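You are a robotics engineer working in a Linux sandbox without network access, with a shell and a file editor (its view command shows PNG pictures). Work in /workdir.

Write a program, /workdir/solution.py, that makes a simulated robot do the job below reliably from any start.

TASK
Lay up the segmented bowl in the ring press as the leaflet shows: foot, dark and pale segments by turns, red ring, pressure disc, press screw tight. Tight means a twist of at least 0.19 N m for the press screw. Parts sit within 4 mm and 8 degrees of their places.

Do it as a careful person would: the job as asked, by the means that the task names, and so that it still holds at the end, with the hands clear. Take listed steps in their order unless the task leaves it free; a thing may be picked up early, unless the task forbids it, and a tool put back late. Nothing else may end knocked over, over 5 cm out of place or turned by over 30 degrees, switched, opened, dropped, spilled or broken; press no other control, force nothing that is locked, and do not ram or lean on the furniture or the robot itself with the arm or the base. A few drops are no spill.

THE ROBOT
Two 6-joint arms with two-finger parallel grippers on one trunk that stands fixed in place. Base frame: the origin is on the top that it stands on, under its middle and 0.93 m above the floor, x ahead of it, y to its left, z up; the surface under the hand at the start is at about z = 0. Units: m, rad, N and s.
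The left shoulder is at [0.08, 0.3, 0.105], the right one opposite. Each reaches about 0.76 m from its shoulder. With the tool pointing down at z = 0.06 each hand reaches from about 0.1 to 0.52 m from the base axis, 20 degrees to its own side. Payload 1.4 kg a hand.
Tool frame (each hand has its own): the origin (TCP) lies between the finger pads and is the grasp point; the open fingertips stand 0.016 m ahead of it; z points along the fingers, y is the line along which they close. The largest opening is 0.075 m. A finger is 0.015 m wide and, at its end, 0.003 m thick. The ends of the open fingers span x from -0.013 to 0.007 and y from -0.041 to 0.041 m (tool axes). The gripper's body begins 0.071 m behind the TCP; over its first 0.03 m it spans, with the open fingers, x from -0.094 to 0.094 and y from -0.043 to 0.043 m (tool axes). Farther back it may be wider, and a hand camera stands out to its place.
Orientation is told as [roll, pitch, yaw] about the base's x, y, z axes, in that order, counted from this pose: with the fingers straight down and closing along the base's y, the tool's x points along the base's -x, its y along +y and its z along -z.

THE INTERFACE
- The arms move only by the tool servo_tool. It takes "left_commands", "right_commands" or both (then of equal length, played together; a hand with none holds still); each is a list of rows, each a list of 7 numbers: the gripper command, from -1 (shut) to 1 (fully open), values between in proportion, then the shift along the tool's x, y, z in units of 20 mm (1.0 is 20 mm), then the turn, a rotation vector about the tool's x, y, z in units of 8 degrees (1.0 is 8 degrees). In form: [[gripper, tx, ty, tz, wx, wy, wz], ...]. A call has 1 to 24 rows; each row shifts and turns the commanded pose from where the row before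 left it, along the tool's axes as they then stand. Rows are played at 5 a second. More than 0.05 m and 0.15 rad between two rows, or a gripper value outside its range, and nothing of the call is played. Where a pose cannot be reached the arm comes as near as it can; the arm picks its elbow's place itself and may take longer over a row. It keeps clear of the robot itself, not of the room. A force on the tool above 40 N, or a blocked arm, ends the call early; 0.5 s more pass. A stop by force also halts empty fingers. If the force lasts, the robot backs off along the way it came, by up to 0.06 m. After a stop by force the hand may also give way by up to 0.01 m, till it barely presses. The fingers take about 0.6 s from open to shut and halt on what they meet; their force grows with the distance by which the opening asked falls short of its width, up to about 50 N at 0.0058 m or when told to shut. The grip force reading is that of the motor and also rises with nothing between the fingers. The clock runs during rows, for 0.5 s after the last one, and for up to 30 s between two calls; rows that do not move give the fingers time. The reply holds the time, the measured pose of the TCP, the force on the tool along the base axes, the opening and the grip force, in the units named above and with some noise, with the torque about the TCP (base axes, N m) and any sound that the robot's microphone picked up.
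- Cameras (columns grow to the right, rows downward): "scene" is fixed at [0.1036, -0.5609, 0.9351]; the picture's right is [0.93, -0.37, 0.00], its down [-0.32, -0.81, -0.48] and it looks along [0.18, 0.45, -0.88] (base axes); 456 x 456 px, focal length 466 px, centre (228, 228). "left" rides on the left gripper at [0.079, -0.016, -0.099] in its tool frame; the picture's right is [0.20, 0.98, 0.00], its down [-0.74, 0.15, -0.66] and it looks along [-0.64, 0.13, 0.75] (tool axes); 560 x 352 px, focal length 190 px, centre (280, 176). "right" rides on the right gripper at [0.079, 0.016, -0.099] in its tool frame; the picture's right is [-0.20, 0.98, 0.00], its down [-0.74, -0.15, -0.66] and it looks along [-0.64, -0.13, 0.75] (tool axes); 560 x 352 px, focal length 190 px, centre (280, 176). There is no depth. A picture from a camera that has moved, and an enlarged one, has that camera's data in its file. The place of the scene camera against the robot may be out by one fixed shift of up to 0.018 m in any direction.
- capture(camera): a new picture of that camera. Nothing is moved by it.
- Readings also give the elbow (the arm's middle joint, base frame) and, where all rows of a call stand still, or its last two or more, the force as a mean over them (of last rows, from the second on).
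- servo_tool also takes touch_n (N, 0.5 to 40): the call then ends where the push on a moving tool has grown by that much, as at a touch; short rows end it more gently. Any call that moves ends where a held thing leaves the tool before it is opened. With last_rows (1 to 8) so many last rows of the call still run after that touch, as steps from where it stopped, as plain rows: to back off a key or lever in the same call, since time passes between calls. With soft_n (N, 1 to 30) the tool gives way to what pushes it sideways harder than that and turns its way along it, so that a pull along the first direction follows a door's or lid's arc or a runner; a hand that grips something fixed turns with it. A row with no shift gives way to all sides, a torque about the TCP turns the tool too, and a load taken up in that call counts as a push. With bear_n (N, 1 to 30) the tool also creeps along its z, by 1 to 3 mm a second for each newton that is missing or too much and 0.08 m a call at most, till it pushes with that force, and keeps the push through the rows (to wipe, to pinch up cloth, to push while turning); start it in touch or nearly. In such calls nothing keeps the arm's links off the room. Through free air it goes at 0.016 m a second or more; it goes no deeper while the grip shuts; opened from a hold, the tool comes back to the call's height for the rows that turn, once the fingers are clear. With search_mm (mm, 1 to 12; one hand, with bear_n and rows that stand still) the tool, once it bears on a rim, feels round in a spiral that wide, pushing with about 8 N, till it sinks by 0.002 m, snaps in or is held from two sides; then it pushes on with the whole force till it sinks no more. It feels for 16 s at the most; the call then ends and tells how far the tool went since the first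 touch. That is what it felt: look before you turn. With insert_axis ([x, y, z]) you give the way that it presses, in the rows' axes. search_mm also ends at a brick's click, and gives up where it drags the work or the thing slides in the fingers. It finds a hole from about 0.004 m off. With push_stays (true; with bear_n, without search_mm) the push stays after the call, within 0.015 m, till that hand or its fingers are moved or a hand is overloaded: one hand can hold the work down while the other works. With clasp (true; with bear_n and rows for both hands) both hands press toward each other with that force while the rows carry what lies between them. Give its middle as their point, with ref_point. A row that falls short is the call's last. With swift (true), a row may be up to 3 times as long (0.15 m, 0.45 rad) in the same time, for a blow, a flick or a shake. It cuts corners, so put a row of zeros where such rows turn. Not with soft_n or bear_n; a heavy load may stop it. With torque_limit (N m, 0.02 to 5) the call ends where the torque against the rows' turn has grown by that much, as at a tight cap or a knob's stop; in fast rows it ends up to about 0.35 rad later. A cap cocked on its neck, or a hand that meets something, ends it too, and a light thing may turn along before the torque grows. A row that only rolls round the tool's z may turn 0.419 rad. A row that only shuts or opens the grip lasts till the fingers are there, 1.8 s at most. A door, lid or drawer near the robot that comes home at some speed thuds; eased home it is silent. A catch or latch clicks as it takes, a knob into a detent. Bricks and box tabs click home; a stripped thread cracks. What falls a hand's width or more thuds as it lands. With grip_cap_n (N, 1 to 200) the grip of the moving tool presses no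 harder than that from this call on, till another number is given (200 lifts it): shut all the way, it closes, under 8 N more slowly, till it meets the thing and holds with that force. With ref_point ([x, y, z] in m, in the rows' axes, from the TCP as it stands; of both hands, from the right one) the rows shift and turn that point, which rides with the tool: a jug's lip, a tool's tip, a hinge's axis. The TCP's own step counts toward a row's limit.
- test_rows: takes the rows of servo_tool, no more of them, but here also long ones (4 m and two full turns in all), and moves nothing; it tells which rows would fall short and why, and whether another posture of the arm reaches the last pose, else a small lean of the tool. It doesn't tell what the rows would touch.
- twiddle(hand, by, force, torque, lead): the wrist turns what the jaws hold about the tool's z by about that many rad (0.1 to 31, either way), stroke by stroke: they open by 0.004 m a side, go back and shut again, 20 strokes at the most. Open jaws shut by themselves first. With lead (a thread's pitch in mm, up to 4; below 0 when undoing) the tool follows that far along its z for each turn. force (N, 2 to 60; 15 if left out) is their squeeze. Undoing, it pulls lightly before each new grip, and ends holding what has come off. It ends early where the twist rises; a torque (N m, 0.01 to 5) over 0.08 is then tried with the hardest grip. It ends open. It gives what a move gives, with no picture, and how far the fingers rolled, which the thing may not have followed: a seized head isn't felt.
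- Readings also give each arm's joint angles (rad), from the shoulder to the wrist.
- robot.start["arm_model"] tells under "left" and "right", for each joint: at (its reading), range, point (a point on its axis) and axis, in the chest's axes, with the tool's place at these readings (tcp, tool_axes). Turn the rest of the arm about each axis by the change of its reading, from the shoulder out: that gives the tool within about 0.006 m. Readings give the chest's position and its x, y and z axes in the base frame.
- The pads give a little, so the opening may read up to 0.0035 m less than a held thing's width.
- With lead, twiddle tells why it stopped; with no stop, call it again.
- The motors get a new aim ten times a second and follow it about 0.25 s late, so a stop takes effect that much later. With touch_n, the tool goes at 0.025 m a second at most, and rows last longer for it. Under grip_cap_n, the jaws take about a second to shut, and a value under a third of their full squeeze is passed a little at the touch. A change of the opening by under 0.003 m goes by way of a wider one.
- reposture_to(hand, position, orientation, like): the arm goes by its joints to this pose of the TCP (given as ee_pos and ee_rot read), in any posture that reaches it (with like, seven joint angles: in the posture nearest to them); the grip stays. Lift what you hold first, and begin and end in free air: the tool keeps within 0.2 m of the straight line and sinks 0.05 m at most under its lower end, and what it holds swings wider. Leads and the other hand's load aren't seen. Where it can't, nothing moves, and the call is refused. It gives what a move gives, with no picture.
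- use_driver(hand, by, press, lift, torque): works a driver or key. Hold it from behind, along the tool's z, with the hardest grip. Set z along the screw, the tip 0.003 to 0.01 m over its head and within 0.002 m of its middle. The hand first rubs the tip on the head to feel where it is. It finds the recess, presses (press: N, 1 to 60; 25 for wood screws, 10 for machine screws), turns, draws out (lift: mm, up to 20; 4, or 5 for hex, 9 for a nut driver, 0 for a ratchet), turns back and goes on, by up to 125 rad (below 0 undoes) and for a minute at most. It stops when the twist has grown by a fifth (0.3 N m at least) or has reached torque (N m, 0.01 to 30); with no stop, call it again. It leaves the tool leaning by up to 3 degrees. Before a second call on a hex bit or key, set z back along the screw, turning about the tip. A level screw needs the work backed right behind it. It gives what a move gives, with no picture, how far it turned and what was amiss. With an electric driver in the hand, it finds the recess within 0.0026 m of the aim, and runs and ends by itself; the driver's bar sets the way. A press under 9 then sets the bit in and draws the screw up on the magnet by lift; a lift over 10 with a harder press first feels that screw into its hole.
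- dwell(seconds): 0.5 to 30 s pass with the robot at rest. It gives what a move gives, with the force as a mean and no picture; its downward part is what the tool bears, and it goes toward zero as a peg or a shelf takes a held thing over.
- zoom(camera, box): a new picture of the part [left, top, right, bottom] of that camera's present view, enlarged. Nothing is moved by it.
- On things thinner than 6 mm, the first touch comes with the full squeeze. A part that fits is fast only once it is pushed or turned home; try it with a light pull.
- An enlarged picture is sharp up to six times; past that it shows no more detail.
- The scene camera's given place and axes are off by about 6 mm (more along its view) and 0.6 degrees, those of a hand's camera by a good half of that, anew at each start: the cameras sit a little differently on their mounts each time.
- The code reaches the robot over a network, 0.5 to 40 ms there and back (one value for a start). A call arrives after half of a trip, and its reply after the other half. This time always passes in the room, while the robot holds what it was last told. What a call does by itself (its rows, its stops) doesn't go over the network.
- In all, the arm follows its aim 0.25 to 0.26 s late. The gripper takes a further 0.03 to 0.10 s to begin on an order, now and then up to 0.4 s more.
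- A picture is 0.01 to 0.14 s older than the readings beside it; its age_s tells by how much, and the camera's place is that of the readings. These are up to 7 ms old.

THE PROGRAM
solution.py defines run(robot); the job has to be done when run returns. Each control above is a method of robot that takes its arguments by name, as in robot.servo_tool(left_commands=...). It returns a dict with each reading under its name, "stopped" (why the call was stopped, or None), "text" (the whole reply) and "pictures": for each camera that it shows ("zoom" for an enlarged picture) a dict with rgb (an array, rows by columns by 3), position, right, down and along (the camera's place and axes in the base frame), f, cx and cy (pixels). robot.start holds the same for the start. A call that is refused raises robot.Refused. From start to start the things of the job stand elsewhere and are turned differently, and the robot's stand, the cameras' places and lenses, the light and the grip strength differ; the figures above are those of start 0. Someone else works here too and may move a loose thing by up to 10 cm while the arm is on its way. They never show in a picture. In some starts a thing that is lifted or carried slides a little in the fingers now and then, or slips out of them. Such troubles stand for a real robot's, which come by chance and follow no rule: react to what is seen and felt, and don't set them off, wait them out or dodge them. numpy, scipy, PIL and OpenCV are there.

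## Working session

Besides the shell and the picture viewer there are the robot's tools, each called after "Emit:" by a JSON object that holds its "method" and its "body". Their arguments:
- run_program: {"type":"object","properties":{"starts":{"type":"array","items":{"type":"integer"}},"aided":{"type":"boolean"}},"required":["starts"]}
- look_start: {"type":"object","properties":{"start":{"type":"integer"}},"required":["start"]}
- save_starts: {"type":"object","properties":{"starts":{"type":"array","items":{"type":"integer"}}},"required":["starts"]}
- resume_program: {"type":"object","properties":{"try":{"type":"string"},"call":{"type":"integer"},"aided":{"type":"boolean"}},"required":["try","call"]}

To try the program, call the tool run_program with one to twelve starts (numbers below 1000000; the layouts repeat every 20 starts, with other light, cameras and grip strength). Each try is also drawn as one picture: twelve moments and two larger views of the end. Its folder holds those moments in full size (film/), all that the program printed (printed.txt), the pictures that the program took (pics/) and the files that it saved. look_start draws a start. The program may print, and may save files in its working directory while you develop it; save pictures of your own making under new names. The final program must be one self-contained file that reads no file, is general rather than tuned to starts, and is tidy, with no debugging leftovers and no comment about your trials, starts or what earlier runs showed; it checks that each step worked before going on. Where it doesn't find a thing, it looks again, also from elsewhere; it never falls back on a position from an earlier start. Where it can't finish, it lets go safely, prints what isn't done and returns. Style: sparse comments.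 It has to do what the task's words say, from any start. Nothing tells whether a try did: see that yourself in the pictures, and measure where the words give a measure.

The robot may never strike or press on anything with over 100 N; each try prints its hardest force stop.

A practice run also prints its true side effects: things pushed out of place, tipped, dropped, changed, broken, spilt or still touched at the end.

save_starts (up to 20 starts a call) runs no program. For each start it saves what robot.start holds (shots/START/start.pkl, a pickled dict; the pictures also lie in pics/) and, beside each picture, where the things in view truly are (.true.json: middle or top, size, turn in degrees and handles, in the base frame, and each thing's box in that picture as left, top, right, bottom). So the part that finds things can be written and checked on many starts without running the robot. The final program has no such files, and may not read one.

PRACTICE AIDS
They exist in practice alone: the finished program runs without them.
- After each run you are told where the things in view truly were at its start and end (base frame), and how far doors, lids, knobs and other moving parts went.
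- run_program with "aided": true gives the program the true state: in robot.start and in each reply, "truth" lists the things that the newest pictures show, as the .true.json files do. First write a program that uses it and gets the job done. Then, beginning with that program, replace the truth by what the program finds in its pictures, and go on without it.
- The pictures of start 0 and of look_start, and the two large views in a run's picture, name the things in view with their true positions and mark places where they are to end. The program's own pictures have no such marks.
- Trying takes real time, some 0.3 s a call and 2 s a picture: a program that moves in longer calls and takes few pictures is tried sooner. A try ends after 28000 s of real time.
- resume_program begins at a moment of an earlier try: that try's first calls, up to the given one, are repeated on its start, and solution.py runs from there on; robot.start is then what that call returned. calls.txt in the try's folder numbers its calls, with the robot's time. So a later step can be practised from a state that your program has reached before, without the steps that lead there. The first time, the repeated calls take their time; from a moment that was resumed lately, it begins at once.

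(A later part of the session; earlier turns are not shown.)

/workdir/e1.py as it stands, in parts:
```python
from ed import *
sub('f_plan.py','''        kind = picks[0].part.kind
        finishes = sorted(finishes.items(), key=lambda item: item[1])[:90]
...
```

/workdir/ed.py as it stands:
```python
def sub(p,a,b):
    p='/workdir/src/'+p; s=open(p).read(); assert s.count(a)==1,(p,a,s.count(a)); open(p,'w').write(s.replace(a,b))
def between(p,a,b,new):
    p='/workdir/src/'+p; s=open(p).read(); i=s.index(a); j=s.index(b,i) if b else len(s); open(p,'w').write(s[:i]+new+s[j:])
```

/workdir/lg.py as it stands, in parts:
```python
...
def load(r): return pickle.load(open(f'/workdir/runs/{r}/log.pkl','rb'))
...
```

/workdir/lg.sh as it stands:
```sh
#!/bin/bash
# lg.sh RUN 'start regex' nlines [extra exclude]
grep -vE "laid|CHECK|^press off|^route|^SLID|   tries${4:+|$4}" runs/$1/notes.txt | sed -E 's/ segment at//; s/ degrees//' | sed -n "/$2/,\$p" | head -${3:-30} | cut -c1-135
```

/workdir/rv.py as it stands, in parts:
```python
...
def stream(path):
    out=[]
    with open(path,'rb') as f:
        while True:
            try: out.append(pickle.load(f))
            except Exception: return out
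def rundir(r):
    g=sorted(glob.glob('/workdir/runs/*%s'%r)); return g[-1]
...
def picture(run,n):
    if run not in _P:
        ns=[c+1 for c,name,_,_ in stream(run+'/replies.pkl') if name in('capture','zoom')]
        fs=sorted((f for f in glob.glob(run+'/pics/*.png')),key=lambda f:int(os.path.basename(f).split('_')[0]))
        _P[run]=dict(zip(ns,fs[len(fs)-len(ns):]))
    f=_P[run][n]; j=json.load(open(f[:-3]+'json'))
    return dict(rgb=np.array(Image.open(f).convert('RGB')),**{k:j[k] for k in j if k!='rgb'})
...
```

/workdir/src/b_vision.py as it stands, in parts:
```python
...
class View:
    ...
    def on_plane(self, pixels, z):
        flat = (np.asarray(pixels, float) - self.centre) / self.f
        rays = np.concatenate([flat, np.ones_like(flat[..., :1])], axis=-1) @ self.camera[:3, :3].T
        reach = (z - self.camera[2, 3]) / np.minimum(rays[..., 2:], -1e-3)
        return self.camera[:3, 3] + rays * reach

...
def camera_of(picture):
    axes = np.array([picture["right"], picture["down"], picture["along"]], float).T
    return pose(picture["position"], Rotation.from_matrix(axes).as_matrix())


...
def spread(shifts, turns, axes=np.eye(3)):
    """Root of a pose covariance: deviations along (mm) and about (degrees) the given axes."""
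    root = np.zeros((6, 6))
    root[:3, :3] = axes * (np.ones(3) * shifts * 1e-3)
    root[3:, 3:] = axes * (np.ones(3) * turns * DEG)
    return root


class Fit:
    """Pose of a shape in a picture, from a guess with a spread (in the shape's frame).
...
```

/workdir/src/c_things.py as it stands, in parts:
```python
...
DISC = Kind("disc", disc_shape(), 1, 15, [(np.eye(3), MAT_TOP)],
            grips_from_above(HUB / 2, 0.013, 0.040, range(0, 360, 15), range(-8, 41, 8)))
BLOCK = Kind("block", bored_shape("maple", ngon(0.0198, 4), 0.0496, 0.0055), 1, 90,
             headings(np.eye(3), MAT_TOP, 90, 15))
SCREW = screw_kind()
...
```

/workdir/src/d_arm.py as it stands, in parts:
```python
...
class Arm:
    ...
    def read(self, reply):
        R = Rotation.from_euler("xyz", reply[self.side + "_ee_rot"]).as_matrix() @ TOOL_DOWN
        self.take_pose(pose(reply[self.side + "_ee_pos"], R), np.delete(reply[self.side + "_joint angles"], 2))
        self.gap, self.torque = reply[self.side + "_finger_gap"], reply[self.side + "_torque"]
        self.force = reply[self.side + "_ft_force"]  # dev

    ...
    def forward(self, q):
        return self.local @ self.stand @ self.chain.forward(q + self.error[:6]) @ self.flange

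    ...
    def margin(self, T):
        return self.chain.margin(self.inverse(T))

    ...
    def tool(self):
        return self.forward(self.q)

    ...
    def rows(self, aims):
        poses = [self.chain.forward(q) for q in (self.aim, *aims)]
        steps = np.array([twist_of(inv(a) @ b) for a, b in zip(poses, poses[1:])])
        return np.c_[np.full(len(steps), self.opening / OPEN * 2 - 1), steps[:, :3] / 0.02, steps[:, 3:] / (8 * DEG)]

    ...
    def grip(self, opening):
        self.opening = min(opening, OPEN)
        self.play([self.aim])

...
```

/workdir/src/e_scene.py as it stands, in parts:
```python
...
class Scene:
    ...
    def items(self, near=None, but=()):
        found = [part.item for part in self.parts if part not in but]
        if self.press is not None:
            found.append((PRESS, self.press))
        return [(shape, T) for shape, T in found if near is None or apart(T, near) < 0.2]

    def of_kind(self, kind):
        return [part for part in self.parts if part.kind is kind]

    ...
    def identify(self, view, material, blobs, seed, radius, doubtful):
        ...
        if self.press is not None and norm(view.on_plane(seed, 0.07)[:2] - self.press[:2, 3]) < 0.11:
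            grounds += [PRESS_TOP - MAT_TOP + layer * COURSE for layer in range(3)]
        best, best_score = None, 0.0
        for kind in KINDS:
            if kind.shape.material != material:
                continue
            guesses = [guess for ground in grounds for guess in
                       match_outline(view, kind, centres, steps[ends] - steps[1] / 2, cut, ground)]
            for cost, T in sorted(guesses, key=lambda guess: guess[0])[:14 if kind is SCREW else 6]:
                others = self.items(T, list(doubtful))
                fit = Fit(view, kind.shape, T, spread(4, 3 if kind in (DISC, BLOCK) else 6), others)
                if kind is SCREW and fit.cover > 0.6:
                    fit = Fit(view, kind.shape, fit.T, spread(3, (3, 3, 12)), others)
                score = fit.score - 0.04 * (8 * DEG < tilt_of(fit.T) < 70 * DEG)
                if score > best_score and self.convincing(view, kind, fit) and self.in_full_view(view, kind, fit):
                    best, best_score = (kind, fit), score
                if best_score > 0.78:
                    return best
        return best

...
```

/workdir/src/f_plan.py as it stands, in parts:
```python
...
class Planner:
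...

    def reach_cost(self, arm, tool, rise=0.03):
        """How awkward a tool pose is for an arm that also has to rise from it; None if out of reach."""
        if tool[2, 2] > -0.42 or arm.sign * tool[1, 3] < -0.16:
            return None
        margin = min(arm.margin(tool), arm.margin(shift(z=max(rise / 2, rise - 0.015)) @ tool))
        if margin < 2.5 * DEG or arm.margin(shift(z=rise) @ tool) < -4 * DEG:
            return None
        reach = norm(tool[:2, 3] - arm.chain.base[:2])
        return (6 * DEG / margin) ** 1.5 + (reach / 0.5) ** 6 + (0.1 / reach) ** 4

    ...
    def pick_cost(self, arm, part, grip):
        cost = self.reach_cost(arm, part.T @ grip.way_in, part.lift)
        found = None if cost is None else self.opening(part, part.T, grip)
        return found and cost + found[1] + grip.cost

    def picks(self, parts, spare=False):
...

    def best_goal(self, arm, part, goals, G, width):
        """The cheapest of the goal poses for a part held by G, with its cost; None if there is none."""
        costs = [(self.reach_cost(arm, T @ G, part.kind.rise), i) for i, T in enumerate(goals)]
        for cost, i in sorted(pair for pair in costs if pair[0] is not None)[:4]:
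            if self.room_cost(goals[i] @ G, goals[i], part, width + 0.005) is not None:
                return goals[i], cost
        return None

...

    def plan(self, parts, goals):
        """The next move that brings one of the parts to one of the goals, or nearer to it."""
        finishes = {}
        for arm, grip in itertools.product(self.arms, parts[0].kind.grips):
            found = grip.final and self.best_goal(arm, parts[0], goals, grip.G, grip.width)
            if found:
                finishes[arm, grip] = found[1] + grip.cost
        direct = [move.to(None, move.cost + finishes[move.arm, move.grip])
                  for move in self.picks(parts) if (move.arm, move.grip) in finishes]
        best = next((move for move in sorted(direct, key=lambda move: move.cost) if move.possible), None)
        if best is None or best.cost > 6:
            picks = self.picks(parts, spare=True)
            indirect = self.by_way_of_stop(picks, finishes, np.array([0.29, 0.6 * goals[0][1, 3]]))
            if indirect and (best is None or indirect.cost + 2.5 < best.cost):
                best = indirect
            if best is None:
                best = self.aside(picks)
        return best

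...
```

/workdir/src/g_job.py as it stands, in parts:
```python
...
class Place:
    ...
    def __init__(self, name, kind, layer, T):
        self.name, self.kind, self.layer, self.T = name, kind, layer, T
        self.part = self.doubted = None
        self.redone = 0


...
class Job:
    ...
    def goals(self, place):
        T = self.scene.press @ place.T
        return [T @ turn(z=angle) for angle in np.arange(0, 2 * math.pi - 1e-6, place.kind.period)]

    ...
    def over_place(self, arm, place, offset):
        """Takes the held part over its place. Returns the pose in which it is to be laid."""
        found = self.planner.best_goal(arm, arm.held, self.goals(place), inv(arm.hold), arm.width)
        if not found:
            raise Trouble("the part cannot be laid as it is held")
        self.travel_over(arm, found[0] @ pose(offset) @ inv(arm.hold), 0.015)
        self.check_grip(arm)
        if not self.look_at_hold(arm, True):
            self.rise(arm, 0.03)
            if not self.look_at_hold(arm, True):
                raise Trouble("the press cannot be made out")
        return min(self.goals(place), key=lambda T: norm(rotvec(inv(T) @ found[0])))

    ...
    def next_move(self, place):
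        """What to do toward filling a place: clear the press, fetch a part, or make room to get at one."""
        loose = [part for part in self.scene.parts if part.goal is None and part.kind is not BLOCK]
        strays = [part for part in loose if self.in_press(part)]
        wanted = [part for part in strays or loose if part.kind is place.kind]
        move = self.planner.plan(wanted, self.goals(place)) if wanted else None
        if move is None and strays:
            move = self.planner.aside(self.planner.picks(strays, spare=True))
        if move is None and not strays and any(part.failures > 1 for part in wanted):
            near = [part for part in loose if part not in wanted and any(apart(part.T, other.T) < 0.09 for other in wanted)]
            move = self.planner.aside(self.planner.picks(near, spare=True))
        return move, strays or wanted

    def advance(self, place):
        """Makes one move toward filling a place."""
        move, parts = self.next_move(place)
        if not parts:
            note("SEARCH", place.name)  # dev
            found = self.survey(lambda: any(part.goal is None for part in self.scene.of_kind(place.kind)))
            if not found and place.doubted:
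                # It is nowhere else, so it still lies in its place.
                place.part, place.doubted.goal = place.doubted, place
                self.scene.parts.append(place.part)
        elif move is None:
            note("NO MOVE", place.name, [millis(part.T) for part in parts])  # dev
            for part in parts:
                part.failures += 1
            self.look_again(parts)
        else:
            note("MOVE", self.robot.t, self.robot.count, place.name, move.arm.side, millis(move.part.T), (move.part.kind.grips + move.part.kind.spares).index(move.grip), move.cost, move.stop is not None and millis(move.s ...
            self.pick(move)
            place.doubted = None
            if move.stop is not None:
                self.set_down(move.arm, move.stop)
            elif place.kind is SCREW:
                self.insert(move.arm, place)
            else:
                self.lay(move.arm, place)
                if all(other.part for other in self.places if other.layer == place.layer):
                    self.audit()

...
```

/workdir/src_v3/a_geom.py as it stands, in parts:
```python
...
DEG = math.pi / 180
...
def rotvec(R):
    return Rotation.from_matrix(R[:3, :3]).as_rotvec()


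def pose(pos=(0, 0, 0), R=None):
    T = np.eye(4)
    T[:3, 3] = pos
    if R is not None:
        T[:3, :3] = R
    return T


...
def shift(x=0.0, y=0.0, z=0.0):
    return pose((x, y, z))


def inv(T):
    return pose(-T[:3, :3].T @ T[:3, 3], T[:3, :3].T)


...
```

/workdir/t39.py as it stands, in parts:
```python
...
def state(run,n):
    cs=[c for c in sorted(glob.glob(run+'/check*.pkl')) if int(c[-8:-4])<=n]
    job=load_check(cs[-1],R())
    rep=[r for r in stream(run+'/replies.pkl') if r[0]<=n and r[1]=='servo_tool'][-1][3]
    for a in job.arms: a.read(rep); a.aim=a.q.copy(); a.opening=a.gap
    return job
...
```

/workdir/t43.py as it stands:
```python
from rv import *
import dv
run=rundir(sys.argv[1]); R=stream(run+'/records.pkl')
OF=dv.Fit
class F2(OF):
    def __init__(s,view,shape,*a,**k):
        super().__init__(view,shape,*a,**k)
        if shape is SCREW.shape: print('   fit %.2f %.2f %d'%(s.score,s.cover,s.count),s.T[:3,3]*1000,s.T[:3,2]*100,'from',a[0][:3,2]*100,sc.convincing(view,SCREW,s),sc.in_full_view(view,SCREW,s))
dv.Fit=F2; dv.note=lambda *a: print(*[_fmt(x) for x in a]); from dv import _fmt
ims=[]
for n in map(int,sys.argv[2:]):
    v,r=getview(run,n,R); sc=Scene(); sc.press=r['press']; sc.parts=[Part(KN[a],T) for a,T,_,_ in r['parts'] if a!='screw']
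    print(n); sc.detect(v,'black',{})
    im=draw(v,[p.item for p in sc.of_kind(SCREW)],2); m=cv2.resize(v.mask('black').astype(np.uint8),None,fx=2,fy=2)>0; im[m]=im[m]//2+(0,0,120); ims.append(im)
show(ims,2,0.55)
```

View /workdir/v/a.png

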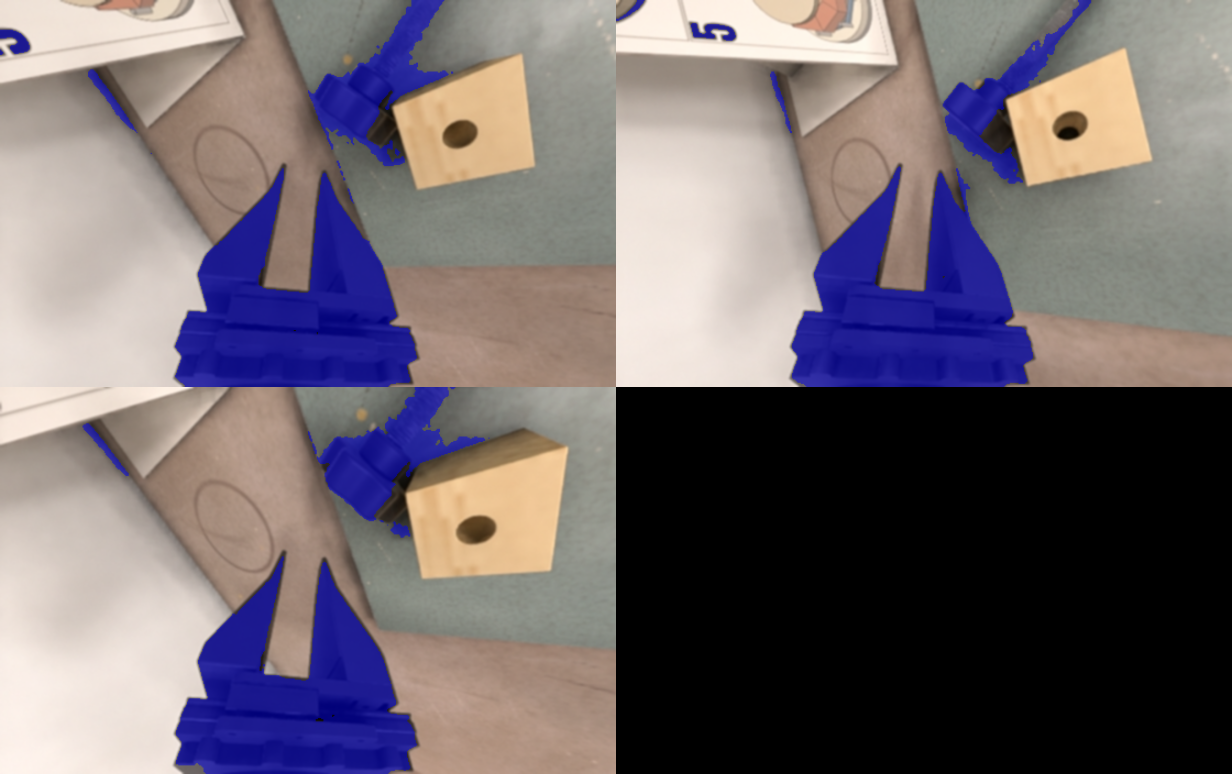

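```bash
cd /workdir && python - <<'E'
from ed import *
between('e_scene.py','''            for cost, T in sorted(guesses, key=lambda guess: guess[0])''','''                score = fit.score''','''            guesses = [T for _, T in sorted(guesses, key=lambda guess: guess[0])[:14 if kind is SCREW else 6]]
            root, reaches = spread(4, 3 if kind in (DISC, BLOCK) else 6), (12, 5, 3)
            if kind is SCREW and all(doubtful.get(screw, 1.0) < 0.3 for screw in self.of_kind(SCREW)):
                # Shadows blur the outline of the black knob, so a missing screw is tried lying every way.
                guesses += [pose(view.on_plane(seed, z), R) for R, z in zip(kind.rotations[4:], kind.heights[4:])]
                root, reaches = spread(6, 6), (18, 8, 3)
            for T in guesses:
                others = self.items(T, list(doubtful))
                fit = Fit(view, kind.shape, T, root, others, reaches)
                if kind is SCREW and fit.cover > 0.55:
                    fit = Fit(view, kind.shape, fit.T, spread(3, (3, 3, 12)), others)
''')
sub('f_plan.py','''    def reach_cost(self, arm, tool, rise=0.03):''','''    def reach_cost(self, arm, tool, rise=0.03, spare=2.5 * DEG):''')
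sub('f_plan.py','''        if margin < 2.5 * DEG or arm.margin(shift(z=rise) @ tool) < -4 * DEG:''','''        if margin < spare or arm.margin(shift(z=rise) @ tool) < spare - 6.5 * DEG:''')
sub('f_plan.py','''    def best_goal(self, arm, part, goals, G, width):''','''    def best_goal(self, arm, part, goals, G, width, spare=2.5 * DEG):''')
sub('f_plan.py','''self.reach_cost(arm, T @ G, part.kind.rise), i)''','''self.reach_cost(arm, T @ G, part.kind.rise, spare), i)''')
sub('g_job.py','''self.goals(place), inv(arm.hold), arm.width)''','''self.goals(place), inv(arm.hold), arm.width, 0.5 * DEG)''')
sub('f_plan.py','''    def plan(self, parts, goals):
        """The next move that brings one of the parts to one of the goals, or nearer to it."""''','''    def plan(self, parts, goals, tried):
        """The next move that brings one of the parts to one of the goals, or nearer to it; grips tried there cost more."""''')
sub('f_plan.py','''found[1] + grip.cost
        direct''','''found[1] + grip.cost + 2 * tried[arm, grip]
        direct''')
sub('g_job.py','''self.planner.plan(wanted, self.goals(place))''','''self.planner.plan(wanted, self.goals(place), place.tried)''')
sub('g_job.py','''        self.redone = 0
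''','''        self.redone, self.tried = 0, collections.Counter()
''')
sub('g_job.py','''            place.doubted = None
            if move.stop is not None:''','''            place.doubted = None
            place.tried[move.arm, move.grip] += move.stop is None
            if move.stop is not None:''')
E
time python t43.py 023_start34 96 1228 1230 1234 | grep -v "False True\|False False"; grep -n "plan(" src/y_dev.py t3*.py | head;  ./lg.sh 023_start34 'MOVE.*red 202' 48 '^press [0-9]|near|grasp|^hold|in hand'
```

```text
96
   fit 0.50 0.72 183 [545.9 120.   36.1] [81.  52.4 26.3] from [94.8 25.4 19.1] True True
   fit 0.50 0.72 179 [546.2 120.2  36. ] [81.  52.2 26.7] from [81.  52.4 26.3] True True
   fit 0.47 0.74 139 [553.1 124.   33. ] [-97.1   6.1  23.3] from [-97.2   8.7  21.7] True False
   fit 0.50 0.70 182 [545.8 120.   36.2] [80.9 52.5 26.5] from [69.4 69.4 19.1] True True
   fit 0.50 0.70 182 [546.  120.1  36.1] [80.8 52.5 26.8] from [80.9 52.5 26.5] True True
   fit 0.49 0.80 183 [547.  120.5  35.2] [84.1 50.1 20.3] from [86.9 48.9  8.2] True True
   fit 0.46 0.72 145 [552.8 123.7  33.1] [-96.8   9.5  23. ] from [-97.2  12.6  19.9] True True
   fit 0.51 0.75 133 [553.7 124.4  32.9] [-96.4   0.4  26.7] from [-98.2   0.   19.1] True False
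   fit 0.51 0.77 129 [554.6 124.9  32.4] [-96.4  -0.3  26.7] from [-96.4   0.4  26.7] True False
   fit 0.57 0.79 87 [553.3 123.3  33.3] [-90.9 -33.4  25.1] from [-93.9 -27.6  20.6] True False
   fit 0.47 0.72 60 [548.  120.   31.3] [-79.  -56.9  22.6] from [-85.  -49.1  19.1] True False
   fit 0.53 0.74 62 [543.7 117.6  36.1] [-73.7 -61.8  27.3] from [-69.4 -69.4  19.1] True False
   fit 0.76 0.95 75 [548.9 121.7  35.2] [-74.6 -58.6  31.7] from [-73.7 -61.8  27.3] True False
   fit 0.57 0.74 101 [551.3 122.2  33.9] [-49.8 -85.3  15.8] from [-49.  -86.3  12.3] True False
   fit 0.53 0.79 186 [550.6 122.6  33.7] [84.4 48.6 22.5] from [94.8 25.4 19.1] True True
   fit 0.53 0.78 186 [550.7 122.8  33.6] [84.5 48.6 22.5] from [84.4 48.6 22.5] True True
   fit 0.52 0.73 183 [550.6 122.6  33.7] [82.2 52.4 22.2] from [85.  49.1 19.1] True True
   fit 0.52 0.76 189 [550.1 122.6  33.9] [84.4 48.6 22.6] from [82.2 52.4 22.2] True True
   fit 0.52 0.74 183 [548.6 121.6  34.7] [81.5 52.7 24.1] from [69.4 69.4 19.1] True True
   fit 0.52 0.75 189 [549.4 122.2  34.2] [84.5 48.6 22.3] from [81.5 52.7 24.1] True True
   fit 0.76 0.96 75 [551.2 122.6  34.6] [-82.5 -48.4  29.3] from [-85.  -49.1  19.1] True False
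   fit 0.79 0.96 75 [552.1 122.8  34.1] [-83.1 -45.8  31.6] from [-82.5 -48.4  29.3] True False
   fit 0.76 0.95 76 [551.4 122.8  34.3] [-80.7 -53.6  24.9] from [-69.4 -69.4  19.1] True False
   fit 0.76 0.96 75 [551.4 122.8  34.5] [-81.4 -51.1  27.8] from [-80.7 -53.6  24.9] True False
   fit 0.53 0.75 91 [552.8 123.5  33.1] [-60.9 -78.7   9.8] from [-49.1 -85.   19.1] True False
   fit 0.54 0.74 86 [553.1 123.7  33.2] [-57.8 -79.6  18.2] from [-60.9 -78.7   9.8] True False
   fit 0.49 0.70 105 [551.2 121.6  34. ] [-31.6 -91.   26.9] from [-26.6 -93.4  23.9] True True
found 96 screw [550.7 122.8 33.6 -0.1 80.1 50.1] 0.526 0
1228
   fit 0.44 0.80 124 [542.5 118.1  32. ] [84.  51.9 15.8] from [85.  49.1 19.1] True True
   fit 0.42 0.80 113 [542.5 118.6  36.9] [82.6 51.  23.9] from [94.8 25.4 19.1] True True
   fit 0.45 0.83 113 [542.  119.1  40.1] [81.4 51.5 26.7] from [82.6 51.  23.9] True True
   fit 0.43 0.82 113 [542.4 118.8  35.4] [82.1 52.1 23.3] from [85.  49.1 19.1] True True
   fit 0.44 0.84 113 [542.7 118.5  34. ] [82.5 51.5 23.3] from [82.1 52.1 23.3] True True
   fit 0.40 0.79 124 [541.8 119.3  37. ] [81.3 53.3 23.6] from [69.4 69.4 19.1] True True
   fit 0.44 0.84 113 [542.6 118.6  34.6] [82.3 51.8 23.5] from [81.3 53.3 23.6] True True
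   fit 0.46 0.88 121 [543.5 118.   30.8] [84.9 50.4 15.8] from [94.8 25.4 19.1] True True
   fit 0.47 0.88 123 [543.5 118.   30.6] [84.9 50.6 15.5] from [84.9 50.4 15.8] True True
   fit 0.46 0.84 137 [543.2 118.   32.8] [83.1 50.4 23.6] from [85.  49.1 19.1] True True
   fit 0.46 0.85 137 [543.2 118.   32.7] [83.1 50.4 23.7] from [83.1 50.4 23.6] True True
   fit 0.46 0.85 136 [543.2 118.   32.8] [83.1 50.4 23.6] from [69.4 69.4 19.1] True True
   fit 0.46 0.85 137 [543.2 118.   32.7] [83.1 50.4 23.7] from [83.1 50.4 23.6] True True
found 1228 screw [543.5 118.0 30.6 -2.9 84.0 47.4] 0.466 0
1230
   fit 0.43 0.76 129 [544.3 119.7  28.4] [81.6 54.4 19.6] from [85.  49.1 19.1] True True
   fit 0.47 0.84 135 [543.9 120.1  31.8] [82.6 53.1 18.8] from [81.6 54.4 19.6] True True
   fit 0.50 0.84 132 [542.5 121.8  35.7] [83.7 51.9 17.3] from [94.8 25.4 19.1] True True
   fit 0.49 0.85 131 [542.4 122.1  36.2] [84.1 51.6 16. ] from [83.7 51.9 17.3] True True
   fit 0.48 0.86 136 [543.8 120.8  33. ] [84.3 51.  16.8] from [85.  49.1 19.1] True True
   fit 0.49 0.85 135 [543.7 121.   33.3] [84.4 51.1 16.2] from [84.3 51.  16.8] True True
   fit 0.48 0.85 136 [543.8 120.7  32.8] [84.3 51.1 17. ] from [69.4 69.4 19.1] True True
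   fit 0.49 0.86 135 [543.8 120.9  33.2] [84.4 51.1 16.3] from [84.3 51.1 17. ] True True
found 1230 screw [542.4 122.1 36.2 -1.6 84.1 50.1] 0.491 0
1234
   fit 0.42 0.81 134 [543.  118.5  32. ] [83.9 51.7 16.9] from [85.  49.1 19.1] True True
   fit 0.43 0.83 132 [543.  118.5  32.1] [83.8 51.7 17.3] from [83.9 51.7 16.9] True True
   fit 0.44 0.85 126 [542.9 118.6  32.3] [83.7 51.9 17.4] from [69.4 69.4 19.1] True True
   fit 0.43 0.82 132 [543.  118.5  32.1] [83.8 51.7 17.3] from [83.7 51.9 17.4] True True
found 1234 screw [543.0 118.5 32.1 -2.3 83.3 49.7] 0.427 0
src/y_dev.py:67:    dry_plan(job)
src/y_dev.py:68:def dry_plan(job):
t38.py:12:    dv.dry_plan(job)
MOVE 453 513 red 202.5 right [340.5 -395.8 22.1 0.1 -0.4 -17.6] 5 0.67 False
steer [-1.6 -0.0 -0.5 0.3 0.1 0.1]
steer [-2.2 2.1 -1.8 -0.4 -0.0 -0.3]
steer [-1.0 0.8 0.1 -0.3 0.1 -0.1]
seat [-3.9 0.8 -0.2 -0.3 -0.2 -0.1] (0.6 -0.2 2.3)
steer [-3.0 0.8 -0.8 -0.2 -0.2 -0.3]
steer [-0.4 -0.9 1.0 -0.2 0.0 0.4]
seat [-2.8 -0.6 -0.4 -0.3 -0.1 -0.4] (0.1 0.2 2.3)
steer [-3.0 0.9 -0.1 0.1 -0.1 -0.4]
steer [-0.3 -0.8 0.4 -0.0 0.1 0.3]
   slide (1.4 -2.79 -0.699)
seat [-3.3 0.8 0.4 -0.4 0.1 0.4] (0.1 1 -0.6)
steer [-4.1 -0.5 -1.4 -0.7 -0.3 -0.6]
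steer [0.6 1.0 1.1 0.2 -0.1 0.4]
   slide (-0.389 -2.39 -0.75)
seat [-4.0 0.9 1.4 -0.6 0.1 0.1] (1.4 0.4 -0.4)
steer [-1.6 2.0 -0.5 0.0 -0.3 -0.1]
steer [-0.9 0.9 0.8 0.1 -0.4 0.0]
   slide (0.273 -4.04 -0.345)
seat [-3.4 0.9 0.2 -0.4 -0.1 -0.0] (1.3 0.6 -0.8)
TROUBLE 579 the part does not go into its place
set down [-0.7 -0.4 -0.3 0.1 0.0 0.1]
MOVE 522 595 red 202.5 right [353.6 -320.4 22.3 -0.4 -0.3 -1.5] 5 0.673 False
steer [-1.2 1.7 -0.2 0.0 0.0 0.4]
steer [-2.3 2.0 -1.3 -0.1 -0.0 -0.5]
steer [-2.0 -0.7 1.0 -0.1 -0.2 -0.0]
seat [-3.1 0.8 -0.0 -0.4 -0.1 -0.0] (0.6 0.9 1.3)
steer [-3.0 1.8 -1.1 0.0 -0.2 -0.5]
steer [-0.9 -1.1 0.3 -0.3 -0.0 0.0]
   slide (-0.708 -1.69 -0.274)
seat [-3.5 0.8 -0.0 -0.1 0.1 -0.0] (0.5 -0.5 0.2)
steer [-3.0 0.4 -0.8 -0.1 -0.1 -0.0]
steer [0.2 1.4 -0.2 0.0 -0.0 0.3]
   slide (0.832 -1.37 -0.366)
seat [-3.3 0.9 0.2 -0.7 -0.1 0.0] (0.9 1.7 0.6)
steer [-4.1 3.4 -0.1 0.4 0.1 -0.5]
steer [0.6 1.0 0.3 -0.2 0.1 0.3]
   slide (-0.687 -3.58 -0.39)
seat [-4.2 0.9 0.7 -0.5 0.2 -0.2] (1.3 0.4 0.1)
steer [-1.1 -0.0 0.8 -0.1 0.1 -0.0]
steer [0.1 1.4 0.5 0.0 -0.0 0.1]
   slide (-0.427 -3.65 -0.114)
seat [-4.2 0.9 -0.0 -0.8 0.1 -0.1] (0.6 -0.3 0.9)
TROUBLE 667 the part does not go into its place
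set down [-1.6 -0.4 -0.1 0.2 0.4 -0.1]
MOVE 593 680 red 202.5 right [308.5 -310.5 23.5 -0.3 -0.1 -0.5] 5 0.658 False
steer [-0.9 2.0 0.4 0.1 0.4 0.2]
steer [-2.4 1.5 -0.3 -0.2 -0.0 0.2]
real	0m5.502s
user	0m10.078s
sys	0m0.116s
```

```bash
cd /workdir && sed -n '/^MOVE 453/,/^TROUBLE 579/p' runs/023_start34/notes.txt | cut -c1-110 | sed -n '8,42p'; python rv.py 023_start34 $(sed -n '/^MOVE 453/,/^TROUBLE 579/p' runs/023_start34/notes.txt | grep "^hold" | awk '{print $2}' | sed -n '4,7p')
```

```text
route 0.09 0.002 (0.0157 0.03)
hold 526 0.822 0.966 [0.3 0.0 -0.4 0.2 -0.5 0.1] gap 0.0308
press 526 (0.514 0.766 367)
press off [-0.7 0.7 -0.3 -0.2 0.2 0.2]
hold 528 0.801 0.955 [-0.2 0.1 0.2 0.3 0.1 0.1] gap 0.0308
press 528 (0.508 0.754 394)
press off [0.5 -0.9 0.3 0.0 -0.1 -0.1]
steer [-1.6 -0.0 -0.5 0.3 0.1 0.1]
   tries 1 [0.1 0.6 -0.3 0.1 0.1 0.2]
hold 531 0.827 0.978 [0.2 -0.1 -0.2 -0.3 -0.0 -0.1] gap 0.0308
press 531 (0.523 0.796 367)
press off [0.3 -0.7 -0.3 -0.0 -0.0 -0.2]
steer [-2.2 2.1 -1.8 -0.4 -0.0 -0.3]
   tries 1 [0.8 1.0 -0.1 0.1 0.2 0.0]
hold 534 0.832 1 [0.1 -0.1 -0.1 -0.2 0.1 -0.0] gap 0.0308
press 534 (0.535 0.789 388)
press off [0.1 -0.5 -0.0 0.0 0.2 -0.1]
steer [-1.0 0.8 0.1 -0.3 0.1 -0.1]
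   tries 1 [0.7 0.4 0.0 -0.2 0.0 -0.1]
hold 537 0.813 0.963 [-0.0 0.1 0.0 0.0 -0.1 0.1] gap 0.0308
press 537 (0.544 0.818 340)
press off [-0.2 0.6 -0.1 -0.1 -0.1 0.1]
seat [-3.9 0.8 -0.2 -0.3 -0.2 -0.1] (0.6 -0.2 2.3)
hold 540 0.825 0.978 [-0.0 -0.0 -0.0 0.1 -0.0 -0.1] gap 0.0308
press 540 (0.521 0.78 318)
press off [-0.6 1.2 0.4 -0.0 -0.1 0.2]
steer [-3.0 0.8 -0.8 -0.2 -0.2 -0.3]
   tries 1 [-0.7 1.1 0.4 0.2 -0.0 -0.1]
hold 543 0.809 0.978 [-0.2 0.1 0.2 0.2 0.1 0.0] gap 0.0308
press 543 (0.533 0.789 402)
press off [0.7 -1.8 -0.3 -0.0 -0.0 -0.2]
steer [-0.4 -0.9 1.0 -0.2 0.0 0.4]
   tries 2 [-1.0 0.0 1.3 -0.3 0.0 0.1]
hold 547 0.772 0.938 [0.3 -0.1 -0.3 -0.3 -0.2 -0.1] gap 0.0308
press 547 (0.551 0.82 338)
```

View /workdir/v/a.png

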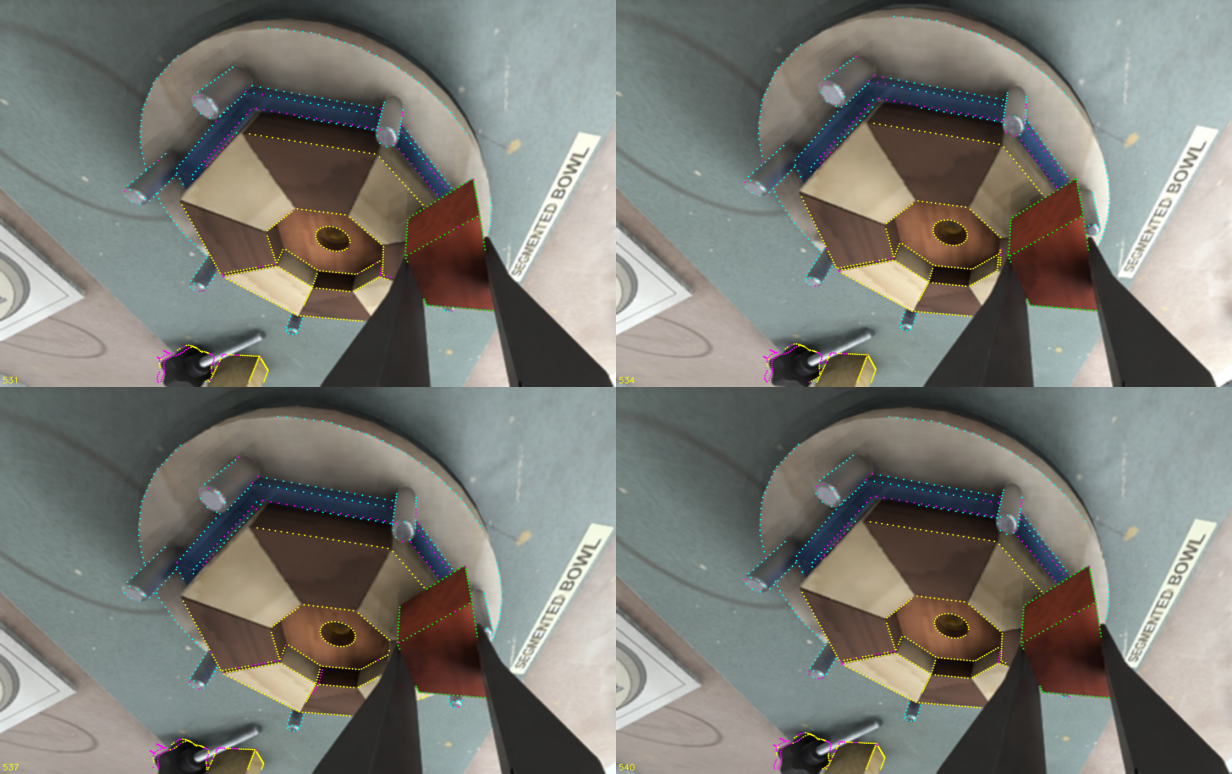

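```bash
cd /workdir && cat > t45.py <<'E'
from t39 import *
run=rundir(sys.argv[1]); a,b=int(sys.argv[2]),int(sys.argv[3]); side=sys.argv[4]
job=state(run,a); arm=job.arms[side=='right']; RR={r['n']:r for r in stream(run+'/records.pkl')}
np.set_printoptions(precision=2)
for n,name,kw,rep in stream(run+'/replies.pkl'):
    if a<=n<=b:
        if name=='servo_tool':
            arm.read(rep); rows=np.array(kw[side+'_commands'])
            print(n,'cmd',arm.tool[:3,:3]@rows[:,1:4].sum(0)*20,'pos',np.array(rep[side+'_ee_pos'])*1000,'q',arm.q/DEG,'F',rep[side+'_ft_force'],rep['stopped'] or '')
        else:
            p=picture(run,n+1); T=camera_of(p)@inv(arm.lens); r=RR.get(n+1)
            print(n,'   pic pos',T[:3,3]*1000,'true',r and r['hand'][:3,3]*1000)
E
python t45.py 023_start34 530 547 right
```

```text
530    pic pos [ 305.24 -137.34  105.4 ] true [ 298.97 -144.84  102.4 ]
531 cmd [0.94 1.49 3.66] pos [ 305.3 -134.   107.1] q [ 38.07   3.99 103.6   69.19  82.26 -79.5 ] F [-0.2, -0.7, -1.3] 
532 cmd [ 8.98  0.53 -0.35] pos [ 313.4 -131.4  107. ] q [ 37.44   5.78 101.66  69.46  82.1  -80.13] F [-3.0, -0.6, -1.2] 
533    pic pos [ 313.77 -133.31  107.34] true [ 307.3  -140.5   104.32]
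534 cmd [-0.4   0.44  0.09] pos [ 313.6 -131.5  107.3] q [ 37.27   5.87 101.47  69.64  81.85 -80.2 ] F [-1.2, -0.5, -0.6] 
535 cmd [ -0.64  -2.1  -14.43] pos [ 314.2 -133.    97.1] q [ 36.98   5.93 103.74  67.31  81.84 -80.48] F [0.6, -0.2, 2.3] 
536    pic pos [ 314.31 -134.55   97.36] true [ 308.18 -142.47   94.49]
537 cmd [ 1.08 -1.53 18.15] pos [ 313.9 -134.1  109.2] q [ 36.93   5.33 101.65  69.8   81.99 -80.62] F [-0.7, 0.2, -0.4] 
538 cmd [-9.13  1.06 -4.05] pos [ 306.1 -134.7  106.5] q [ 37.74   4.02 103.7   69.08  82.01 -79.88] F [1.5, 1.0, 0.4] 
539    pic pos [ 306.34 -136.51  106.69] true [ 300.58 -145.23  103.37]
540 cmd [0.9  1.5  0.54] pos [ 305.3 -134.3  107.9] q [ 37.92   4.23 103.14  69.76  82.07 -79.8 ] F [-0.7, -0.9, -0.1] 
541 cmd [11.66  2.61 -0.56] pos [ 316.2 -129.3  108. ] q [ 37.45   6.35 100.8   69.64  82.1  -80.57] F [-0.7, -0.2, -0.7] 
542    pic pos [ 315.81 -131.23  108.09] true [ 309.68 -138.64  105.05]
543 cmd [-3.6  -1.5  -1.92] pos [ 313.9 -129.7  105.6] q [ 37.64   6.1  101.63  69.17  82.1  -80.11] F [1.2, 1.6, 0.1] 
544 cmd [ 1.8  -0.71  5.02] pos [ 315.1 -132.2  108.4] q [ 37.16   5.6  101.56  69.39  82.15 -80.42] F [0.8, 0.2, -1.1] 
545 cmd [ -2.75   1.04 -18.05] pos [ 314.5 -130.3   97.4] q [ 37.48   6.29 103.29  67.31  82.11 -79.98] F [0.1, 0.2, 2.3] 
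546    pic pos [ 314.82 -132.3    97.44] true [ 309.03 -140.99   94.45]
547 cmd [ 2.39 -1.52 18.57] pos [ 314.1 -131.7  107.6] q [ 37.4    5.72 101.61  69.43  82.24 -80.16] F [-0.9, -1.2, -1.6] 
```

```bash
cd /workdir && cat > t46.py <<'E'
from t39 import *
np.set_printoptions(precision=2)
for run in sorted(glob.glob('/workdir/runs/023_*')):
    job=state(run,200); reps=stream(run+'/replies.pkl')
    ns=[c for c,name,_,_ in reps if name in('capture','zoom')]
    fs=sorted(glob.glob(run+'/pics/*.json'),key=lambda f:int(os.path.basename(f).split('_')[0]))[-len(ns):]
    J=dict(zip(ns,fs))
    for arm in job.arms:
        A=[];y=[];W=[];tt=[];last=None
        for n,name,kw,rep in reps:
            if name=='servo_tool': last=rep
            elif n in J and kw['camera']==arm.side and last:
                arm.read(last); T=arm.chain.forward(arm.q); U=camera_of(json.load(open(J[n])))@inv(arm.lens)
                A.append(np.c_[np.eye(3),T[:3,:3]]); y.append((U-T)[:3,3]*1000); W.append(T[:3,:3]@rotvec(inv(T)@U)/DEG); tt.append(last['t'])
        y=np.array(y); W=np.array(W); x=np.linalg.lstsq(np.vstack(A),y.ravel(),rcond=None)[0]; res=y-np.array(A)@x
        print(run[-2:],arm.side[0],len(y),'mean',y.mean(0),'sd',y.std(0),'base',x[:3],'tool',x[3:],'res',np.median(abs(res),0),'rot',W.mean(0),W.std(0))
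E
python t46.py
```

```text
22 l 198 mean [ 0.17 -0.12  0.13] sd [0.32 0.33 0.17] base [-0.02 -0.37  0.45] tool [0.09 0.5  0.32] res [0.11 0.12 0.11] rot [ 0.03 -0.03  0.05] [0.09 0.11 0.05]
22 r 75 mean [-0.59 -0.03  0.31] sd [0.82 0.49 0.31] base [-0.81 -0.73  0.65] tool [-0.83  0.68  0.64] res [0.1  0.12 0.13] rot [-0.07 -0.01  0.01] [0.09 0.05 0.05]
23 l 101 mean [ 0.11 -0.26  0.22] sd [0.26 0.4  0.18] base [-0.21 -0.27  0.42] tool [-0.17  0.43  0.33] res [0.1  0.11 0.11] rot [ 0.04 -0.03 -0.03] [0.05 0.05 0.04]
23 r 203 mean [-0.42  0.28  0.23] sd [0.84 1.06 0.24] base [-1.18 -0.17  0.46] tool [-1.54  0.06  0.49] res [0.1  0.1  0.09] rot [ 0.03 -0.01  0.03] [0.03 0.04 0.04]
24 l 245 mean [-0.07 -0.2  -0.01] sd [0.29 0.33 0.21] base [-0.33 -0.12  0.36] tool [-0.28  0.12  0.46] res [0.12 0.12 0.11] rot [-0.01 -0.03  0.05] [0.05 0.06 0.05]
24 r 340 mean [-0.09  0.5   0.23] sd [0.51 0.91 0.27] base [-0.98  0.69  0.56] tool [-1.07 -0.75  0.53] res [0.11 0.14 0.11] rot [-0.01  0.02  0.04] [0.06 0.05 0.05]
26 l 18 mean [ 0.   -0.06 -0.01] sd [0.35 0.24 0.25] base [-0.03  0.16  0.62] tool [-0.21 -0.31  0.66] res [0.15 0.06 0.16] rot [ 0.02 -0.1   0.03] [0.09 0.12 0.07]
26 r 265 mean [ 0.23  0.66 -0.04] sd [0.75 0.72 0.22] base [0.34 1.08 0.71] tool [ 0.46 -1.04  0.69] res [0.1  0.13 0.12] rot [-0.02 -0.06  0.05] [0.06 0.07 0.06]
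27 l 106 mean [0.21 0.07 0.03] sd [0.21 0.26 0.24] base [0.14 0.13 0.41] tool [ 0.03 -0.04  0.41] res [0.12 0.16 0.16] rot [ 0.02 -0.09 -0.01] [0.06 0.09 0.07]
27 r 214 mean [ 0.68  0.04 -0.37] sd [0.58 0.42 0.23] base [0.83 0.44 0.37] tool [ 0.78 -0.41  0.61] res [0.11 0.13 0.15] rot [-0.09 -0.04  0.11] [0.06 0.06 0.05]
29 l 117 mean [-0.31 -0.29 -0.16] sd [0.4  0.36 0.25] base [-0.37  0.06  0.39] tool [-0.14 -0.37  0.67] res [0.13 0.14 0.13] rot [ 0.01  0.08 -0.02] [0.08 0.06 0.05]
29 r 184 mean [-0.18  0.59  0.21] sd [0.43 0.64 0.19] base [-0.7   0.67  0.63] tool [-0.59 -0.57  0.55] res [0.13 0.13 0.12] rot [0.03 0.04 0.03] [0.05 0.06 0.05]
30 l 116 mean [-0.   -0.27  0.12] sd [0.5  0.46 0.31] base [-0.28  0.18  0.15] tool [-0.69 -0.32  0.3 ] res [0.15 0.18 0.16] rot [-0.04  0.04 -0.01] [0.05 0.07 0.07]
30 r 267 mean [0.24 0.54 0.15] sd [0.74 0.89 0.26] base [-0.45  1.04  0.61] tool [-0.6  -1.2   0.58] res [0.12 0.13 0.13] rot [-0.03  0.01 -0.01] [0.07 0.06 0.06]
31 l 144 mean [-0.11  0.11  0.19] sd [0.42 0.27 0.19] base [-0.02  0.45  0.45] tool [-0.07 -0.53  0.32] res [0.1  0.12 0.12] rot [ 0.05  0.02 -0.03] [0.05 0.04 0.04]
31 r 121 mean [ 0.67  0.32 -0.22] sd [0.65 0.45 0.23] base [0.82 0.91 0.73] tool [ 0.93 -0.62  0.79] res [0.11 0.11 0.11] rot [ 0.05 -0.02 -0.04] [0.08 0.06 0.03]
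33 l 97 mean [ 0.31 -0.18  0.36] sd [0.24 0.27 0.19] base [ 0.3  -0.25  0.51] tool [0.11 0.12 0.11] res [0.1  0.14 0.11] rot [-0.01  0.01  0.03] [0.04 0.05 0.07]
33 r 169 mean [ 0.08 -0.72 -0.09] sd [0.6  0.65 0.22] base [ 0.56 -1.23  0.48] tool [0.39 1.05 0.51] res [0.12 0.11 0.12] rot [ 0.01  0.02 -0.04] [0.04 0.04 0.04]
34 l 134 mean [ 0.28 -0.29 -0.  ] sd [0.35 0.28 0.26] base [ 0.28 -0.05  0.31] tool [ 0.27 -0.18  0.34] res [0.16 0.15 0.11] rot [-0.   -0.02  0.05] [0.06 0.08 0.06]
34 r 318 mean [ 0.01 -0.83  0.09] sd [0.45 0.82 0.2 ] base [ 0.56 -0.83  0.32] tool [0.67 0.84 0.11] res [0.1  0.13 0.11] rot [ 0.02 -0.02 -0.07] [0.05 0.07 0.05]
36 l 285 mean [ 0.33 -0.14  0.08] sd [0.26 0.37 0.22] base [-0.02 -0.22  0.46] tool [-0.29  0.36  0.46] res [0.1  0.12 0.12] rot [ 0.06 -0.03 -0.01] [0.04 0.04 0.04]
36 r 356 mean [-0.36 -0.03  0.38] sd [0.77 0.69 0.36] base [-0.87 -0.58  0.56] tool [-1.09  0.47  0.42] res [0.13 0.13 0.13] rot [ 0.03 -0.03  0.  ] [0.07 0.08 0.05]
37 l 99 mean [-0.17 -0.14  0.11] sd [0.32 0.19 0.17] base [-0.1   0.17  0.32] tool [-0.1  -0.39  0.28] res [0.11 0.1  0.12] rot [-0.03  0.01  0.01] [0.04 0.04 0.05]
37 r 261 mean [0.31 0.38 0.05] sd [0.58 0.41 0.18] base [0.36 0.79 0.32] tool [ 0.44 -0.69  0.2 ] res [0.11 0.1  0.12] rot [-0.    0.02 -0.02] [0.05 0.06 0.04]
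```

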